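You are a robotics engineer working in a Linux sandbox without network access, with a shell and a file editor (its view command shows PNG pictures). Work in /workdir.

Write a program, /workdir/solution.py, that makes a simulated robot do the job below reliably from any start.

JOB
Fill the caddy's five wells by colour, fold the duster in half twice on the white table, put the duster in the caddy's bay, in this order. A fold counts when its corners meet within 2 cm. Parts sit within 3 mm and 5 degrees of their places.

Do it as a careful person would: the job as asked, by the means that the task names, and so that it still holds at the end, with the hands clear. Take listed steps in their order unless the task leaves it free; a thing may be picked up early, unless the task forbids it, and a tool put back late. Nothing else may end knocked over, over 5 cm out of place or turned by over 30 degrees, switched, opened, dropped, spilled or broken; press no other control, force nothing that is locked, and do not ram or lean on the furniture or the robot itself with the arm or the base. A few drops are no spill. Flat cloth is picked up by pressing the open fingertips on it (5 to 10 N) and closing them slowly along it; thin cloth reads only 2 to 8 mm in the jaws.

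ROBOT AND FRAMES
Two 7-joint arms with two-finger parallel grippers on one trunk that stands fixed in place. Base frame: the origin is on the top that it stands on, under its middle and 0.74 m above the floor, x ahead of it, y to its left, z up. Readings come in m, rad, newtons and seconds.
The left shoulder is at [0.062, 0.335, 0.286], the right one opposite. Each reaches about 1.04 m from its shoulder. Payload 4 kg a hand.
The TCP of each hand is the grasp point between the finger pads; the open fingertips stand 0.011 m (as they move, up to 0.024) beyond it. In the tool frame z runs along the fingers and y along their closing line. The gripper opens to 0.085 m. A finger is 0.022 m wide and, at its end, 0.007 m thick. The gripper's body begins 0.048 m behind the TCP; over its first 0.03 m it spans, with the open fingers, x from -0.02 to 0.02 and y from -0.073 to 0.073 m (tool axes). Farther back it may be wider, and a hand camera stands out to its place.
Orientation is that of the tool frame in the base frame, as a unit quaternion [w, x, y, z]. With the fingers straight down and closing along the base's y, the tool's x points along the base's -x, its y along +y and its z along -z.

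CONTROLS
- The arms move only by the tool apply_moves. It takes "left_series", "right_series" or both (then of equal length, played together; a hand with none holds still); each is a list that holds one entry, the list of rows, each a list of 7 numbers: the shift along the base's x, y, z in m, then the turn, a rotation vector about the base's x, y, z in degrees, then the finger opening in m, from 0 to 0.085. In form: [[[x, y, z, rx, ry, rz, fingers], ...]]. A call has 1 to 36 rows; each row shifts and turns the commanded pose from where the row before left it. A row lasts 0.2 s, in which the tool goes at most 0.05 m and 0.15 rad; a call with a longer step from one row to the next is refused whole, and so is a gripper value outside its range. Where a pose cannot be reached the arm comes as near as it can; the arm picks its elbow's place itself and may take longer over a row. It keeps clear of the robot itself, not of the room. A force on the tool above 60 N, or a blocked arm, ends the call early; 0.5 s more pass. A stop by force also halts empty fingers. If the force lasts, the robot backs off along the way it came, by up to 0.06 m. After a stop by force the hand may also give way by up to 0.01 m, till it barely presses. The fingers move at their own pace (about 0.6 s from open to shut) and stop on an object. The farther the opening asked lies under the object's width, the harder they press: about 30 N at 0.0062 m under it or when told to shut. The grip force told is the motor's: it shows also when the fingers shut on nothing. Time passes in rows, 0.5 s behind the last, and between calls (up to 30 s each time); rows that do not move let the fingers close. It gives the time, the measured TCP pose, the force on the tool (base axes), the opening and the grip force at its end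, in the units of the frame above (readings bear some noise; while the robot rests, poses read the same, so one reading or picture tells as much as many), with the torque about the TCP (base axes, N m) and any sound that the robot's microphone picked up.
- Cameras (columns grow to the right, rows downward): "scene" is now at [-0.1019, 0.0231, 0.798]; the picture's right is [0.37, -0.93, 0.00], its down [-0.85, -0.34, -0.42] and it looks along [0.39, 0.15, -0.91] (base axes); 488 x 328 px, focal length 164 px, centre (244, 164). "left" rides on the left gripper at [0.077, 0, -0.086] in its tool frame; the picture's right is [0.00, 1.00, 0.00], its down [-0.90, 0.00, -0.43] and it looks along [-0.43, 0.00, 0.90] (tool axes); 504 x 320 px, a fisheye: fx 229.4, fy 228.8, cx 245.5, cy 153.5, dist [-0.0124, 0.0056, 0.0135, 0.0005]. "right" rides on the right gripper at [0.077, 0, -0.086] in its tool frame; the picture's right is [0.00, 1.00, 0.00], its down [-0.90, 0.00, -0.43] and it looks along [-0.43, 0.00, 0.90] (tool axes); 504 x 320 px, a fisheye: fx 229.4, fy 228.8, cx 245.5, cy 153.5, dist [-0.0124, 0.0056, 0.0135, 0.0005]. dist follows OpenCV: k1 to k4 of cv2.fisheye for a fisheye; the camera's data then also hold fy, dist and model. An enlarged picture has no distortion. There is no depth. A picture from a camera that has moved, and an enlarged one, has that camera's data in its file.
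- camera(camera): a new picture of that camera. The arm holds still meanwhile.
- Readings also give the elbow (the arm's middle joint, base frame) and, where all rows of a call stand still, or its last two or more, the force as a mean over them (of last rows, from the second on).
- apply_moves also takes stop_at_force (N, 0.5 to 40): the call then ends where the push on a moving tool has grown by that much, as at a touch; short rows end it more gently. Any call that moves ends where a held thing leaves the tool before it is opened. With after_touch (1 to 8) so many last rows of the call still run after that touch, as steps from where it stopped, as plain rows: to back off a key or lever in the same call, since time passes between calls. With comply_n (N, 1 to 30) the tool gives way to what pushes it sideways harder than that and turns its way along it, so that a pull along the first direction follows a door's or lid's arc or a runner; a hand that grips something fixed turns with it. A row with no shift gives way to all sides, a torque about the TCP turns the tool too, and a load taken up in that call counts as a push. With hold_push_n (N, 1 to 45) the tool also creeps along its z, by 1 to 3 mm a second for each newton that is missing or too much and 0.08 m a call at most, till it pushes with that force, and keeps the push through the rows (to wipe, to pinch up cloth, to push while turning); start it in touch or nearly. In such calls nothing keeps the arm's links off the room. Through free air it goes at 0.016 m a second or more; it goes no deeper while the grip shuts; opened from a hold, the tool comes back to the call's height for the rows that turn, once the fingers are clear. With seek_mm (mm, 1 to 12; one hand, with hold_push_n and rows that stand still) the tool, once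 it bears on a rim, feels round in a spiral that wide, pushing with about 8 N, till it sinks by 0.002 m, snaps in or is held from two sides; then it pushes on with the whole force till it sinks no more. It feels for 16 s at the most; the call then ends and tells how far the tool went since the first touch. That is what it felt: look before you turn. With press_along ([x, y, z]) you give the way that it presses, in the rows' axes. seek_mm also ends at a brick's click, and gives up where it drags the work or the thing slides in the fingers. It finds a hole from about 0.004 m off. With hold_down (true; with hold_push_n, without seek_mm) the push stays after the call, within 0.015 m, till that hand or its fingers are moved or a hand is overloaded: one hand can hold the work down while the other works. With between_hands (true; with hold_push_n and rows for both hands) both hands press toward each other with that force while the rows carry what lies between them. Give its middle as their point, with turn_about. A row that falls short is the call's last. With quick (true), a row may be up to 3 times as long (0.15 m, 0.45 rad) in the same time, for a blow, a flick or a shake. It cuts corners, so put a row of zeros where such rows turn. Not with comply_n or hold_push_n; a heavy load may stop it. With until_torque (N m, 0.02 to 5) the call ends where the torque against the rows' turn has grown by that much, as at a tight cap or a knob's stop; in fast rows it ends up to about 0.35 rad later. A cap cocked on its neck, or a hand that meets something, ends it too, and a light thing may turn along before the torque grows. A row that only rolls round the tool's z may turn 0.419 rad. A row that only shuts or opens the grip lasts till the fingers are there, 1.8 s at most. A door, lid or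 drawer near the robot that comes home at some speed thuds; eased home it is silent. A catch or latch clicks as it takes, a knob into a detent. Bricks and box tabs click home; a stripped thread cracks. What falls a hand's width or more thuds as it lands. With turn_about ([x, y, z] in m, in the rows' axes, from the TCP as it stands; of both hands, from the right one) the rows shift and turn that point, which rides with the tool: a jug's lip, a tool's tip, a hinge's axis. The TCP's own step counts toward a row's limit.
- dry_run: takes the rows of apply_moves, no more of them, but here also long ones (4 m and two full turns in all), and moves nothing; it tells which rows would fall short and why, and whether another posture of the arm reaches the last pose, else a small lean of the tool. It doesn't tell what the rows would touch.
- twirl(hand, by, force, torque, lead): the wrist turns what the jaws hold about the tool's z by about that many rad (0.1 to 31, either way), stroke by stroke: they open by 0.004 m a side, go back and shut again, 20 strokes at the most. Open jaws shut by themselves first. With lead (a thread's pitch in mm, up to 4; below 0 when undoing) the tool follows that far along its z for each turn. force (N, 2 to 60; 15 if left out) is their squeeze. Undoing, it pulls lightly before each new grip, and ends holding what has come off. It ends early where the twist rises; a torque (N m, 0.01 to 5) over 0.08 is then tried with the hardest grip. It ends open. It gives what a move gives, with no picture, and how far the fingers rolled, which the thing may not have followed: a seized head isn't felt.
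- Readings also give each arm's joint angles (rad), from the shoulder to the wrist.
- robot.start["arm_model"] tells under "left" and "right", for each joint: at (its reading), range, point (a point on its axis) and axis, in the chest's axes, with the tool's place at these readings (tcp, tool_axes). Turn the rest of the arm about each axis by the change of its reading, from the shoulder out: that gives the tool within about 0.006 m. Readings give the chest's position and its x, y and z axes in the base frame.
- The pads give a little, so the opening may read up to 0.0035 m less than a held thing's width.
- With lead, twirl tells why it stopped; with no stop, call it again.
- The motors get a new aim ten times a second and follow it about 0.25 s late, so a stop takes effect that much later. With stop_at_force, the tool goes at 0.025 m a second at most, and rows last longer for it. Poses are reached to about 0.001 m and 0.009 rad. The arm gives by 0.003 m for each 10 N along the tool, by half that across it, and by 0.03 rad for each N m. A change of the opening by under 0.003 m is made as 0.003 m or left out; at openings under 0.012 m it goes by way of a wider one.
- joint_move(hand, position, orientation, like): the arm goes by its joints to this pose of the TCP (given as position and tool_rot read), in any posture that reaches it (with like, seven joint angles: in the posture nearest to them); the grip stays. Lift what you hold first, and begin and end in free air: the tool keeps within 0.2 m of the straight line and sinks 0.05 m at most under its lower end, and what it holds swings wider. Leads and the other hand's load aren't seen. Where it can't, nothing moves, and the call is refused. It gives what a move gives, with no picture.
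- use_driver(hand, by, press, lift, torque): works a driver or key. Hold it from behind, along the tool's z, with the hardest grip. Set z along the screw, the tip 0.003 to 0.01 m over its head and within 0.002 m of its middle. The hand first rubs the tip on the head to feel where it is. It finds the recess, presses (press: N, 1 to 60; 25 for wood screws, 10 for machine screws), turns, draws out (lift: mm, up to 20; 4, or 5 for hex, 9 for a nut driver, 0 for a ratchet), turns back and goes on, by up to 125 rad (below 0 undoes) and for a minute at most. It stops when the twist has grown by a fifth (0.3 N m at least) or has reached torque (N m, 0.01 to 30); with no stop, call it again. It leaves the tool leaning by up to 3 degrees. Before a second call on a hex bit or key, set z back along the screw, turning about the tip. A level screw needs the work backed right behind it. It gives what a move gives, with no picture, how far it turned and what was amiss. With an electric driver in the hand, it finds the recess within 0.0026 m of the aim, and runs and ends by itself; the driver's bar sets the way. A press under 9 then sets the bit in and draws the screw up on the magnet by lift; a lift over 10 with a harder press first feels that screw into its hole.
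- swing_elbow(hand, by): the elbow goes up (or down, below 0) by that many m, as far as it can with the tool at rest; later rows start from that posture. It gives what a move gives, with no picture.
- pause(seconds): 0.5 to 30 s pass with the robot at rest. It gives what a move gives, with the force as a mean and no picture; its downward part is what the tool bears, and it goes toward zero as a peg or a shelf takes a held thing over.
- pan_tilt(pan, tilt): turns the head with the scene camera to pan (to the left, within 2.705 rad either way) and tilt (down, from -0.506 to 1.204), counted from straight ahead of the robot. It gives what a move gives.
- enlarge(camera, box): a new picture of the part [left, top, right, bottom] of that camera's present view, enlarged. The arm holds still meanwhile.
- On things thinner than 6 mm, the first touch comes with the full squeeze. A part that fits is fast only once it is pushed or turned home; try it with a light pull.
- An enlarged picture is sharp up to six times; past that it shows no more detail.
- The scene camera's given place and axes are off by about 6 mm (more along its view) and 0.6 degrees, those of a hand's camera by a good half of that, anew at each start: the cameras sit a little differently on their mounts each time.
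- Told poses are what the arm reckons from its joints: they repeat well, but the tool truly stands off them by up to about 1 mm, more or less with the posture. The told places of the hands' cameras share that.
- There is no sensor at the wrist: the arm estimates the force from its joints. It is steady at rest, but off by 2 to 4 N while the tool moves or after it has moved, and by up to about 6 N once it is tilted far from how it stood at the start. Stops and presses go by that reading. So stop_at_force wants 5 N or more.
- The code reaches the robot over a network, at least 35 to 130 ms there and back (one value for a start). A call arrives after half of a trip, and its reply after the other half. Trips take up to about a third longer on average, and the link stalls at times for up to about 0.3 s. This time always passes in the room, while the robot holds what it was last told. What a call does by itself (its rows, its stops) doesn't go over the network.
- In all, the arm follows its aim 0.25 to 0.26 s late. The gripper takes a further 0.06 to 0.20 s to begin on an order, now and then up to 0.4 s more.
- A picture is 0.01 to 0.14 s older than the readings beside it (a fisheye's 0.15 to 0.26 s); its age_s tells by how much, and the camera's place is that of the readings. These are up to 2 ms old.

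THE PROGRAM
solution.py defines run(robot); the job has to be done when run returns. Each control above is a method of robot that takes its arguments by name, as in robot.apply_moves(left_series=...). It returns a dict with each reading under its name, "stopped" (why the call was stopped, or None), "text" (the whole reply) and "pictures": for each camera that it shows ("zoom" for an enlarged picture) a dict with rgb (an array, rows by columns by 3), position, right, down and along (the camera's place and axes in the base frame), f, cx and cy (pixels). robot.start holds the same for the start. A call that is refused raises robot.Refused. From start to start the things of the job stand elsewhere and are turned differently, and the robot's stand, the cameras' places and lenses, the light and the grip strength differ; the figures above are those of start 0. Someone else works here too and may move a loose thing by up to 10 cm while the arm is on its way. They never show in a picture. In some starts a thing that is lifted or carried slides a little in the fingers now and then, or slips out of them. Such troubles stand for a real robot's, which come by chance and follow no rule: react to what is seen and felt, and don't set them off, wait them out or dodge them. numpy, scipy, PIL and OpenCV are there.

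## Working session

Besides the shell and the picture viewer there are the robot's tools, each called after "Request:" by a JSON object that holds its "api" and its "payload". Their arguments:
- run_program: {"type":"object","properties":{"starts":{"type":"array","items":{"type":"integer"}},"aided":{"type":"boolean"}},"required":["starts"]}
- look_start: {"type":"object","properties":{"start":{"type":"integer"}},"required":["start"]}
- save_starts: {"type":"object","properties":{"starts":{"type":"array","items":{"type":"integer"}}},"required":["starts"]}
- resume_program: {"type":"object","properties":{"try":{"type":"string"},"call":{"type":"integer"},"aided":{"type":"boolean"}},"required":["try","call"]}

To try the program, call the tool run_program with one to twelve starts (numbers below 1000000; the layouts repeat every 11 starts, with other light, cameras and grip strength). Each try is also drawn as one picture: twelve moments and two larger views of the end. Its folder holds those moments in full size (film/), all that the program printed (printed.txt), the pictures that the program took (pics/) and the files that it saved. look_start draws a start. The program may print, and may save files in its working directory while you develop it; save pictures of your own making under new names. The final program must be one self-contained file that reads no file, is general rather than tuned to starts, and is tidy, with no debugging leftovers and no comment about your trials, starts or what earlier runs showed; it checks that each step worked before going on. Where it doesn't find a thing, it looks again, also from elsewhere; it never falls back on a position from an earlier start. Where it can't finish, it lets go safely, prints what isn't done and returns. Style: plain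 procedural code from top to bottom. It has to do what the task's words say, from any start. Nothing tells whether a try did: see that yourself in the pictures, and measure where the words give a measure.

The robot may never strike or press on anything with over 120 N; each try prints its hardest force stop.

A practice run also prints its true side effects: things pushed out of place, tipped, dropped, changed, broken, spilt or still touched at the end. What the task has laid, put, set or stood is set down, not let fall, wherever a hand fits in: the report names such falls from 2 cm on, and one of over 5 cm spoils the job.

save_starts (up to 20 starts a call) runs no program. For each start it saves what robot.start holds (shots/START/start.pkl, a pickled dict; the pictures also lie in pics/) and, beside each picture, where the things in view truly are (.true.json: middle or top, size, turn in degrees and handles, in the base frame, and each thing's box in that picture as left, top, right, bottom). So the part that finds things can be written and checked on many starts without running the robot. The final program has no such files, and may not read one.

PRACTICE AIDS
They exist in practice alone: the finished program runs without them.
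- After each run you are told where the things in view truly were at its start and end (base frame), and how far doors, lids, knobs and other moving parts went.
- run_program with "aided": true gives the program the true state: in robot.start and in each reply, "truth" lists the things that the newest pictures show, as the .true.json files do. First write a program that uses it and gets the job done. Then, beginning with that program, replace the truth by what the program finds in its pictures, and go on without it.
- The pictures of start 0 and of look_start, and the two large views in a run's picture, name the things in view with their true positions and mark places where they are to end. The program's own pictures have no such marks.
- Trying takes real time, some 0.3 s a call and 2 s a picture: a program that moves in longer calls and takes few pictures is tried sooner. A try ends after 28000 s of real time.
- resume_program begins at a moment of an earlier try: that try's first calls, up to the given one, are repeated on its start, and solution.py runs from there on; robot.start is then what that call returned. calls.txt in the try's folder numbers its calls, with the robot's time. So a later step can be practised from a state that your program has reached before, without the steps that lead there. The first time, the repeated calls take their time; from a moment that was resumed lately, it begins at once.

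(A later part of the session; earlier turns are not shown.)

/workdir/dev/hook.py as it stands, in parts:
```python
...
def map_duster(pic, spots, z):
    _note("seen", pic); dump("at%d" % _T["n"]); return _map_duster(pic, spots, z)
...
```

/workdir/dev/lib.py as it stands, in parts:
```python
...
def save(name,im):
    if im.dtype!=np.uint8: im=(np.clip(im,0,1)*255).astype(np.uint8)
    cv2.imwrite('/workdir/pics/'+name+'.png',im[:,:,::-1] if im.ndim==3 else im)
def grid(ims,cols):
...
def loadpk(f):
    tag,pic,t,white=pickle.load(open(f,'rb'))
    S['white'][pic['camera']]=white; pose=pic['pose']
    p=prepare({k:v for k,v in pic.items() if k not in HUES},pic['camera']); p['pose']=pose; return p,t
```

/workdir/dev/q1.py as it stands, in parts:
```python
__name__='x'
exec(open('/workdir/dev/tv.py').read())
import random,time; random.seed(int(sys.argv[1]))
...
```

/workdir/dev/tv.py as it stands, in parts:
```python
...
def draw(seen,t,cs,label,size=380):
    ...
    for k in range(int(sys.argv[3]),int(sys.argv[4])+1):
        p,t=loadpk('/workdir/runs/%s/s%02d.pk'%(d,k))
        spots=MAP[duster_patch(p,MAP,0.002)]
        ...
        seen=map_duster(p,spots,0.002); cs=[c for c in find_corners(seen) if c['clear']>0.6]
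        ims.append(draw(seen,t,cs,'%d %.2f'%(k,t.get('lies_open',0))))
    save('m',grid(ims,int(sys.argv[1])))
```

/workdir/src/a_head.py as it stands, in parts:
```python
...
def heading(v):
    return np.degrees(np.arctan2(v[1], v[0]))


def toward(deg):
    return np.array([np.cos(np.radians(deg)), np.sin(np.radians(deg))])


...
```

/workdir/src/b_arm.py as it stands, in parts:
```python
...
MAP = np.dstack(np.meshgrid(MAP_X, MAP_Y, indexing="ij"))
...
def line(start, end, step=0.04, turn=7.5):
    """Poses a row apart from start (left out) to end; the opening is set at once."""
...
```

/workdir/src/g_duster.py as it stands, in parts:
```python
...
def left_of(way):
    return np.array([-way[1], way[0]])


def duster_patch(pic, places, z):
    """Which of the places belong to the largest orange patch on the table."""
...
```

```bash
cd /workdir; cat > dev/seq.py <<'EOF'
import sys,re,glob,os
dirs=[]
for a in sys.argv[1:]: dirs+=sorted([os.path.basename(d) for d in glob.glob('/workdir/runs/'+a+'*')],key=lambda d:(d[:3],int(d.split('start')[1])))
for d in dirs:
    out=[]
    for l in open(f'/workdir/runs/{d}/log.txt'):
        m=re.search(r'TRUE (\d+) seen .*\]\] ([\d.None]+) dist (.*)',l)
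        if m: out.append(f"| {m[1]}:{m[2]}")
        elif 'variants' in l: out.append(l.split()[1]+' V'+''.join(l.split()[-2:]))
        elif '] round' in l:
            f=l.split('round ')[1][0]; s=''.join(w[0] for w in re.findall(r"'(\w+)'",l)).upper()
            out.append((f'N{f}' if f!='0' else '')+s)
        elif '] sites' in l:
            ss=re.findall(r'\], -?\d+, (\w+), (\w+), -?\d+\)',l); sp=re.search(r'\)\] (\S+)',l)[1]
            out.append('+'.join(('c' if c=='True' else 'h')+(a if a!='None' else '') for a,c in ss)+('' if sp=='None' else '/%d'%(float(sp)*1000)))
        elif 'clamp' in l: out.append('cl'+l.split()[3][3:])
        elif 'raised' in l: out.append('BAY')
        elif 'STOP' in l: out.append('STOP('+('drop' if 'left the tool' in l else 'force' if 'force' in l else '?')+')')
        elif 'pinched' in l:
            w=[float(x) for x in re.findall(r', ([\d.]+)\)',l)]
            out.append('P'+','.join('%d'%round(x*1e4) for x in w))
        elif 'laid False' in l: out.append('LAIDX')
        elif 'hard to park' in l: out.append('PARK')
        elif 'END' in l: out.append(l.split()[1]+' wall %d cpu %d'%(float(l.split()[4]),float(l.split()[6])))
    print(d,' '.join(o for o in out if o)); print()
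EOF
python3 dev/seq.py 067
```

```text
067_start0 STOP(drop) STOP(drop) 166s] wall 131 cpu 5

067_start1 STOP(?) STOP(?) 246s] V450 | 1:0.2 h P128 | 2:0.27 c P26 | 3:0.43 h0+c45/120 P32,29 | 4:0.57 c45+c45/197 P26,0 | 5:0.6 c45+c45/197 P19,48 | 6:0.95 RFF c45+c45/203 P0,29 | 7:0.94 RFF c0+c45/192 P26,29 | 8:0.94 FFRF STOP(drop) | 9:0.97 FFFF P48,26 | 10:0.51 N1FF P32 cl cl cl038 | 11:0.31 c P26 | 12:0.24 h90+h0/75 P61,67 | 13:0.45 h0+h0/140 P61,26 | 14:0.71 c45+h45/61 P48,61 STOP(drop) LAIDX | 15:0.28 h P38 | 16:0.31 1012s] wall 1415 cpu 38

067_start2 STOP(drop) STOP(?) STOP(?) 149s] wall 103 cpu 5

067_start3 264s] V451 | 1:0.2 h0 P73 | 2:0.3 h0+h90/75 P38,73 | 3:0.38 c P28 | 4:0.45 c P38 | 5:0.46 c P3 | 6:0.42 c P35 | 7:0.49 c P0 | 8:0.46 c P0 | 9:0.44 c P32 | 10:0.42 c P10 | 11:0.53 h90+h0/69 P88,66 | 12:0.59 h0+h0/106 P63,32 | 13:0.53 c P35 | 14:0.58 c P35 | 15:0.53 h0+c45/116 P73,28 | 16:0.64 c45+h0/132 P32,38 PARK | 17:0.76 h0+c45/108 P28,32 | 18:0.7 1025s] wall 1433 cpu 42

067_start4 234s] V00 | 1:0.24 c P40 | 2:0.63 c90+h0/71 P40,28 | 3:0.51 h0+h0/116 P28,24 | 4:0.54 c P56 | 5:0.49 h0+h90/195 P28,24 | 6:0.64 c0+h0/106 P44,12 STOP(drop) LAIDX PARK | 7:0.38 h0+h0/64 P28,56 | 8:0.25 h0 P32 | 9:0.33 c0 P44 | 10:0.32 h P64 | 11:0.39 h0 P72 STOP(drop) LAIDX | 12:0.39 h0 P68 | 13:0.37 c P20 | 14:0.33 c P24 | 15:0.38 h45+h0/126 P64,64 | 16:0.63 h0+c0/108 | 17:0.63 h45+c0/112 P24,28 | 18:0.74 1060s] wall 1550 cpu 90

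067_start5 STOP(drop) STOP(drop) 270s] V450 | 1:0.22 h P64 LAIDX | 2:0.2 c P52 | 3:0.42 h0+c90/79 STOP(drop) P4,24 | 4:0.41 h0+c90/81 P20,24 STOP(force) | 5:0.51 c45+c45/179 P24,20 | 6:0.48 h0+c45/152 | 7:0.48 h0+c0/146 | 8:0.48 h0+c90/181 | 9:0.48 c45+h0/124 | 10:0.48 c0+h0/120 | 11:0.48 c90+h0/151 P60,32 | 12:0.77 c45+h0/148 P0,27 | 13:0.72 h0+c45/118 | 14:0.72 c0+h0/64 P24,32 LAIDX | 15:0.28 c P64 | 16:0.43 h0+c90/97 P24,27 LAIDX | 17:0.55 h0+c45/104 | 18:0.55 h0+c0/100 | 19:0.55 h0+c45/94 | 20:0.55 h0+c90/121 | 21:0.55 h0+h90/67 | 22:0.55 h0+c0/90 P52,24 LAIDX | 23:0.33 1039s] wall 1314 cpu 56

067_start6 STOP(drop) 249s] V01 | 1:0.21 h | 2:0.21 c P36 | 3:0.21 c P77 | 4:0.4 c P43 | 5:0.44 c P29 | 6:0.43 c0+h90/169 P79,79 STOP(drop) LAIDX | 7:0.26 h0 P36 | 8:0.22 h P108 | 9:0.38 c0+h90/65 P48,101 STOP(force) | 10:0.31 c P31 | 11:0.43 h0+h0/138 P65,36 | 12:0.34 h0 P29 | 13:0.51 h90+h90/78 P77,19 | 14:0.42 c0+c0/126 P31,31 | 15:0.74 h0+h0/92 P31,60 | 16:0.65 c0+c0/122 P91,41 STOP(drop) | 17:0.71 c0+h0/166 P67,41 | 18:0.81 1031s] wall 1580 cpu 46

067_start7 228s] V451 | 1:0.21 h0 P84 | 2:0.41 h0+c45/62 P20,84 STOP(force) | 3:0.31 c P28 | 4:0.45 h0+c45/150 P36,24 | 5:0.79 c45+c45/203 P24,0 | 6:0.8 c0+c45/196 P60,20 LAIDX | 7:0.51 c45+h0/132 P28,44 | 8:0.65 c P20 | 9:0.49 c90+h0/85 P0,68 | 10:0.45 c90+h0/63 P24,44 | 11:0.31 h0 P64 | 12:0.48 h0 P40 | 13:0.23 c P36 | 14:0.28 h0 P24 | 15:0.34 h0 P28 | 16:0.32 h P60 | 17:0.31 996s] wall 1412 cpu 24

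067_start8 264s] V00 | 1:0.21 h P23 | 2:0.28 h P53 STOP(drop) LAIDX | 3:0.27 h P76 | 4:0.31 c P32 | 5:0.44 c P21 | 6:0.47 h90+c0/77 P67,23 LAIDX | 7:0.42 c P8 STOP(drop) LAIDX | 8:0.24 c P53 | 9:0.33 c P63 | 10:0.37 h P40 | 11:0.34 c P61 | 12:0.34 h0+h0/82 P27,23 | 13:0.47 h0+c0/76 P63,44 PARK PARK | 14:0.6 c0+h0/118 P23,21 LAIDX | 15:0.28 c P32 | 16:0.29 c0 P40 | 17:0.27 1063s] wall 1675 cpu 45

067_start9 STOP(drop) 287s] V450 | 1:0.22 c P64 | 2:0.18 c P29 | 3:0.38 c P45 | 4:0.38 h0 P29 | 5:0.3 c P0 | 6:0.31 c P29 | 7:0.4 h45+h0/62 P0,35 | 8:0.37 h0 P88 | 9:0.35 h0 P51 | 10:0.37 h0+h90/73 P83,40 | 11:0.45 c90+h0/65 P40,24 | 12:0.36 h90+c0/105 P29,48 STOP(?) LAIDX PARK | 13:0.29 h0 P24 | 14:0.32 c90+h90/70 P45,19 | 15:0.58 c45+h45/71 | 16:0.58 c45+h0/66 P16,24 | 17:0.57 1045s] wall 1645 cpu 60

067_start10 237s] V01 | 1:0.21 c P68 | 2:0.2 h P23 | 3:0.33 c P44 | 4:0.42 h0 P36 | 5:0.37 h0 P60 | 6:0.29 h90+h90/78 P32,36 | 7:0.34 h P36 | 8:0.23 h P20 | 9:0.3 h0 P32 | 10:0.43 h0 P40 | 11:0.46 h90+h90/76 P20,20 LAIDX | 12:0.31 h P85 | 13:0.26 h P72 | 14:0.23 h P44 | 15:0.25 h P85 | 16:0.25 h0 P8 | 17:0.33 h0 P36 | 18:0.32 1020s] wall 1626 cpu 52

067_start11 237s] V451 | 1:0.18 h P68 | 2:0.21 c P68 | 3:0.41 h0+c45/170 P19,25 | 4:0.79 c45+c45/189 P47,25 | 5:0.93 HFRF h0+c45/176 P56,0 | 6:0.9 RFRF | 7:0.94 FFFF P25,25 | 8:0.51 N1RF | 9:0.51 N1FF P31 P25 | 10:0.42 c90+h45/63 P43,19 STOP(drop) LAIDX | 11:0.47 c45+c45/201 P47,43 | 12:0.46 c45+c45/151 P56,47 | 13:0.47 h45+c45/97 P19,77 | 14:0.37 h0 P37 | 15:0.35 1022s] wall 1549 cpu 41
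```

```bash
cd /workdir && cat > dev/tw.py <<'EOF'
__name__='x'
exec(open('/workdir/dev/tv.py').read())
import re
ims=[]; size=310
for spec in sys.argv[2:]:
    d,ks=spec.split(':'); acts={}; k=0
    for l in open('/workdir/runs/%s/log.txt'%d):
        m=re.search(r'TRUE (\d+) ',l)
        if m: k=int(m[1]); acts[k]=[[],'']
        elif '] sites' in l: acts[k][0]=re.findall(r'\(\[(-?[\d.]+), (-?[\d.]+)\], (-?\d+)',l)
        elif 'pinched' in l: acts[k][1]+=' P'+','.join('%d'%round(float(x)*1e4) for x in re.findall(r', ([\d.]+)\)',l))
        elif '] plan' in l and k: acts[k][1]+=' to%d'%heading([float(x) for x in re.search(r'\[\s*(-?[\d.]+)\s+(-?[\d.]+)\s*\]',l[12:]).groups()])
        elif 'laid False' in l: acts[k][1]+=' X'
    for part in ks.split(','):
      a,b=(part.split('-')+[part])[:2] if '-' in part else (part,part)
      for k in range(int(a),int(b)+1):
        if not os.path.exists('/workdir/runs/%s/s%02d.pk'%(d,k)): continue
        p,t=loadpk('/workdir/runs/%s/s%02d.pk'%(d,k))
        spots=MAP[duster_patch(p,MAP,0.002)]
        if len(spots)<50: continue
        seen=map_duster(p,spots,0.002); cs=[c for c in seen['corners'] if c['clear']>0.7]
        im=draw(seen,t,cs,'',size=size); mid=seen['places'][seen['patch']].mean(0)
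        px=lambda q: tuple(int(round(v)) for v in ((np.asarray(q)[:2]-mid+0.22)/(0.44/size))[::-1])
        for x,y,c in acts.get(k,[[]])[0]:
            c0=np.array([float(x),float(y)]); w=toward(float(c))
            for s,col in ((1,(0,0,0)),(-1,(255,255,255))): cv2.line(im,px(c0+s*w*0.0245-0.011*left_of(w)),px(c0+s*w*0.0245+0.011*left_of(w)),col,3)
        cv2.putText(im,'%s %d %.2f%s'%(d[9:],k,t.get('lies_open',0),acts.get(k,[0,''])[1]),(3,14),0,0.5,(0,255,255),1); ims.append(im)
save('m',grid(ims,int(sys.argv[1])))
EOF
python3 dev/tw.py 6 067_start3:1-18 067_start4:1-18
```

```text
(no output)
```

View /workdir/pics/m.png

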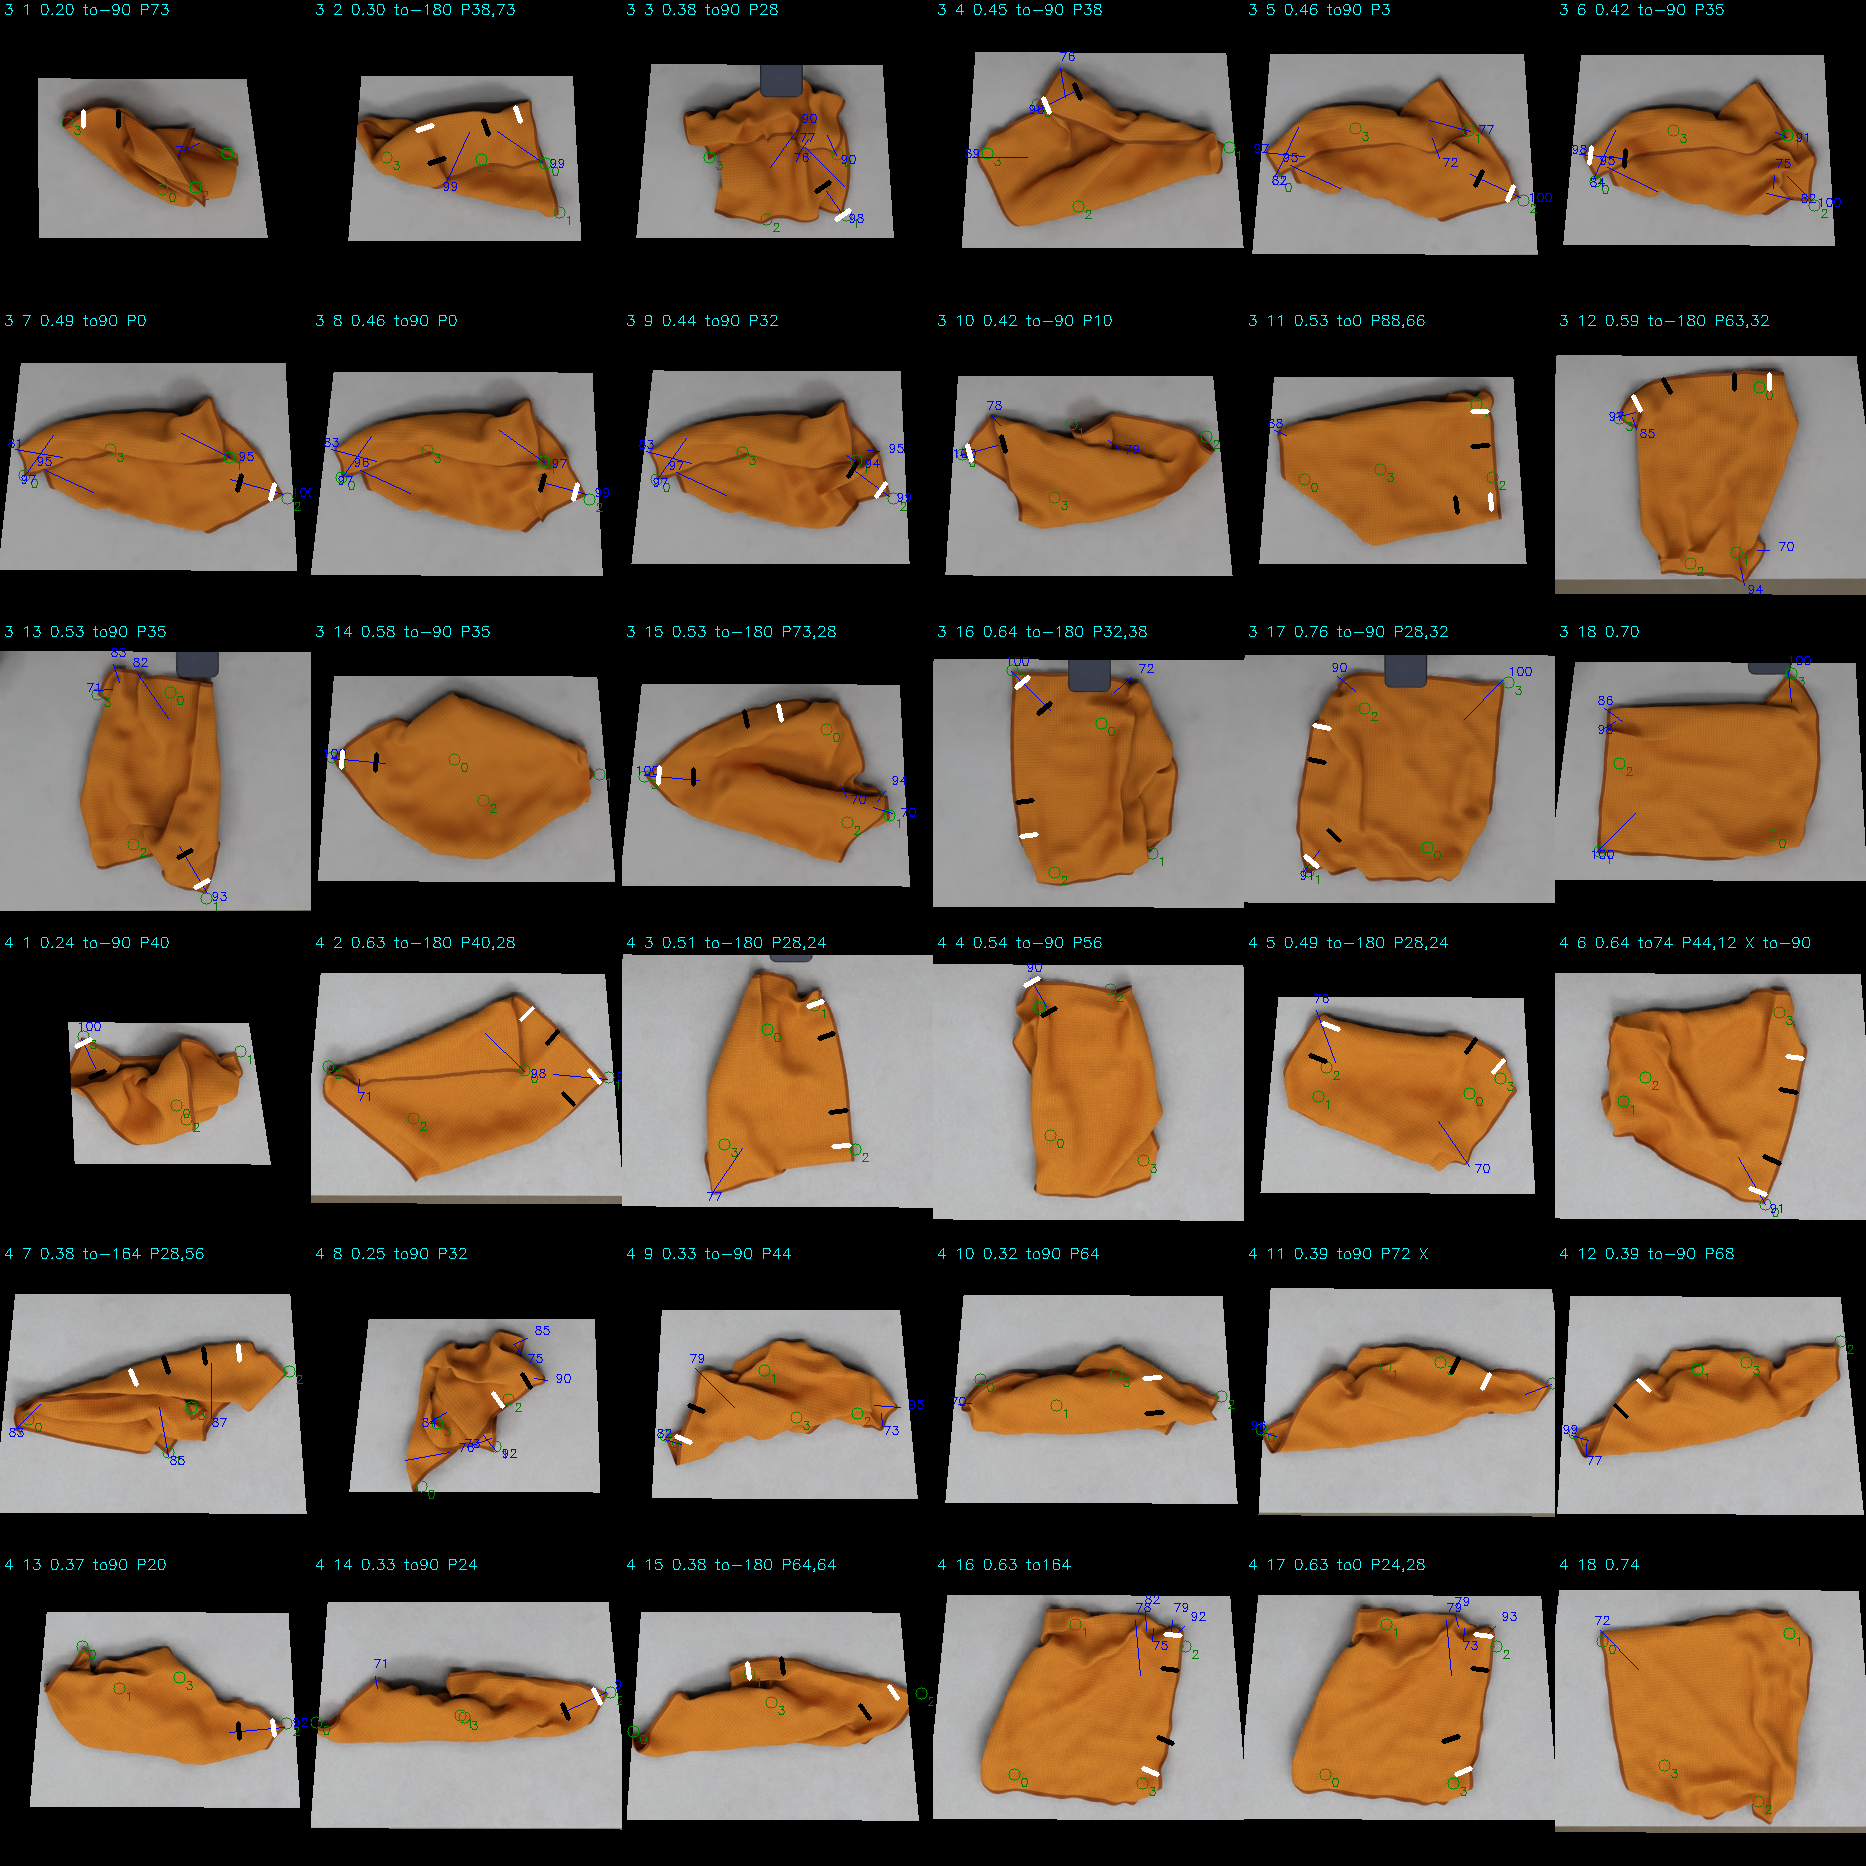

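```bash
cd /workdir && python3 dev/tw.py 6 067_start1:1-12 067_start11:1-12 067_start7:1-12
```

```text
(no output)
```

View /workdir/pics/m.png

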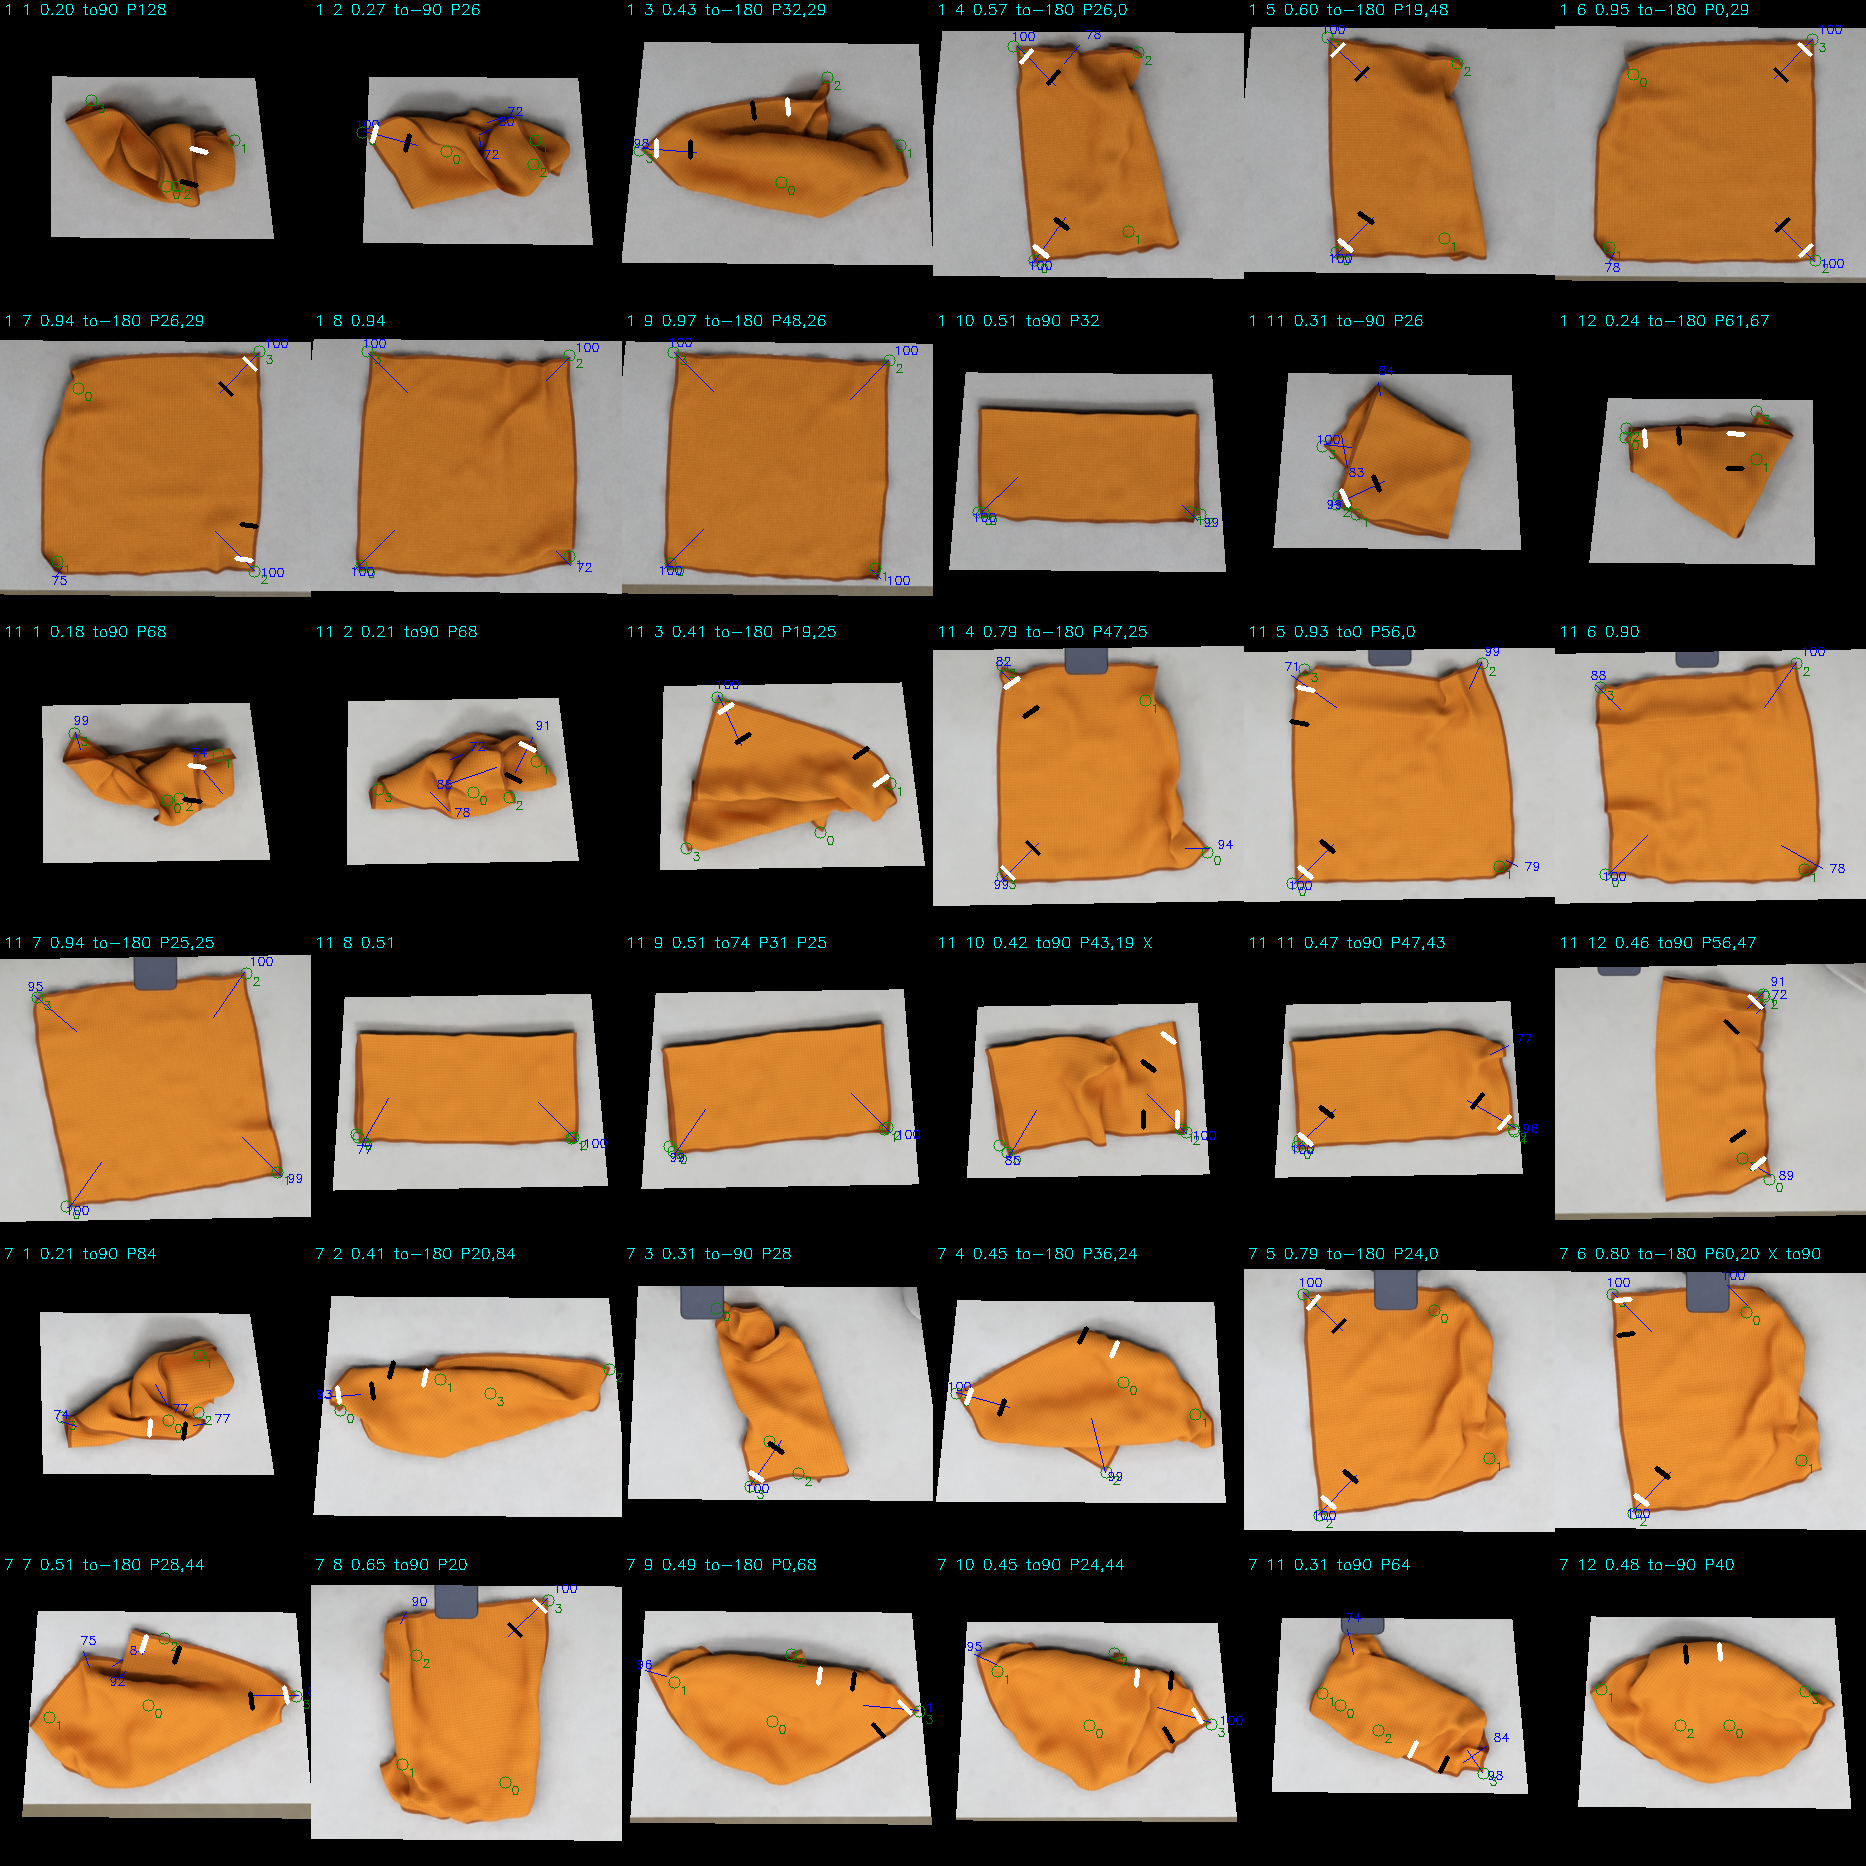

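```bash
cd /workdir; wc -l src/*.py dev/hook.py; cat build.sh; ls runs | tail -15
```

```text
    50 src/a_head.py
   398 src/b_arm.py
   161 src/c_see.py
   101 src/d_table.py
   299 src/e_find.py
   406 src/f_wells.py
   237 src/g_duster.py
   278 src/h_cloth.py
   349 src/i_fold.py
    46 src/z_run.py
    77 dev/hook.py
  2402 total
#!/bin/bash
cd /workdir; cat src/*.py $@ dev/hook.py > solution.py; python3 -m py_compile solution.py && wc -l solution.py
065_start8
065_start9
066_start4
067_start0
067_start1
067_start10
067_start11
067_start2
067_start3
067_start4
067_start5
067_start6
067_start7
067_start8
067_start9
```

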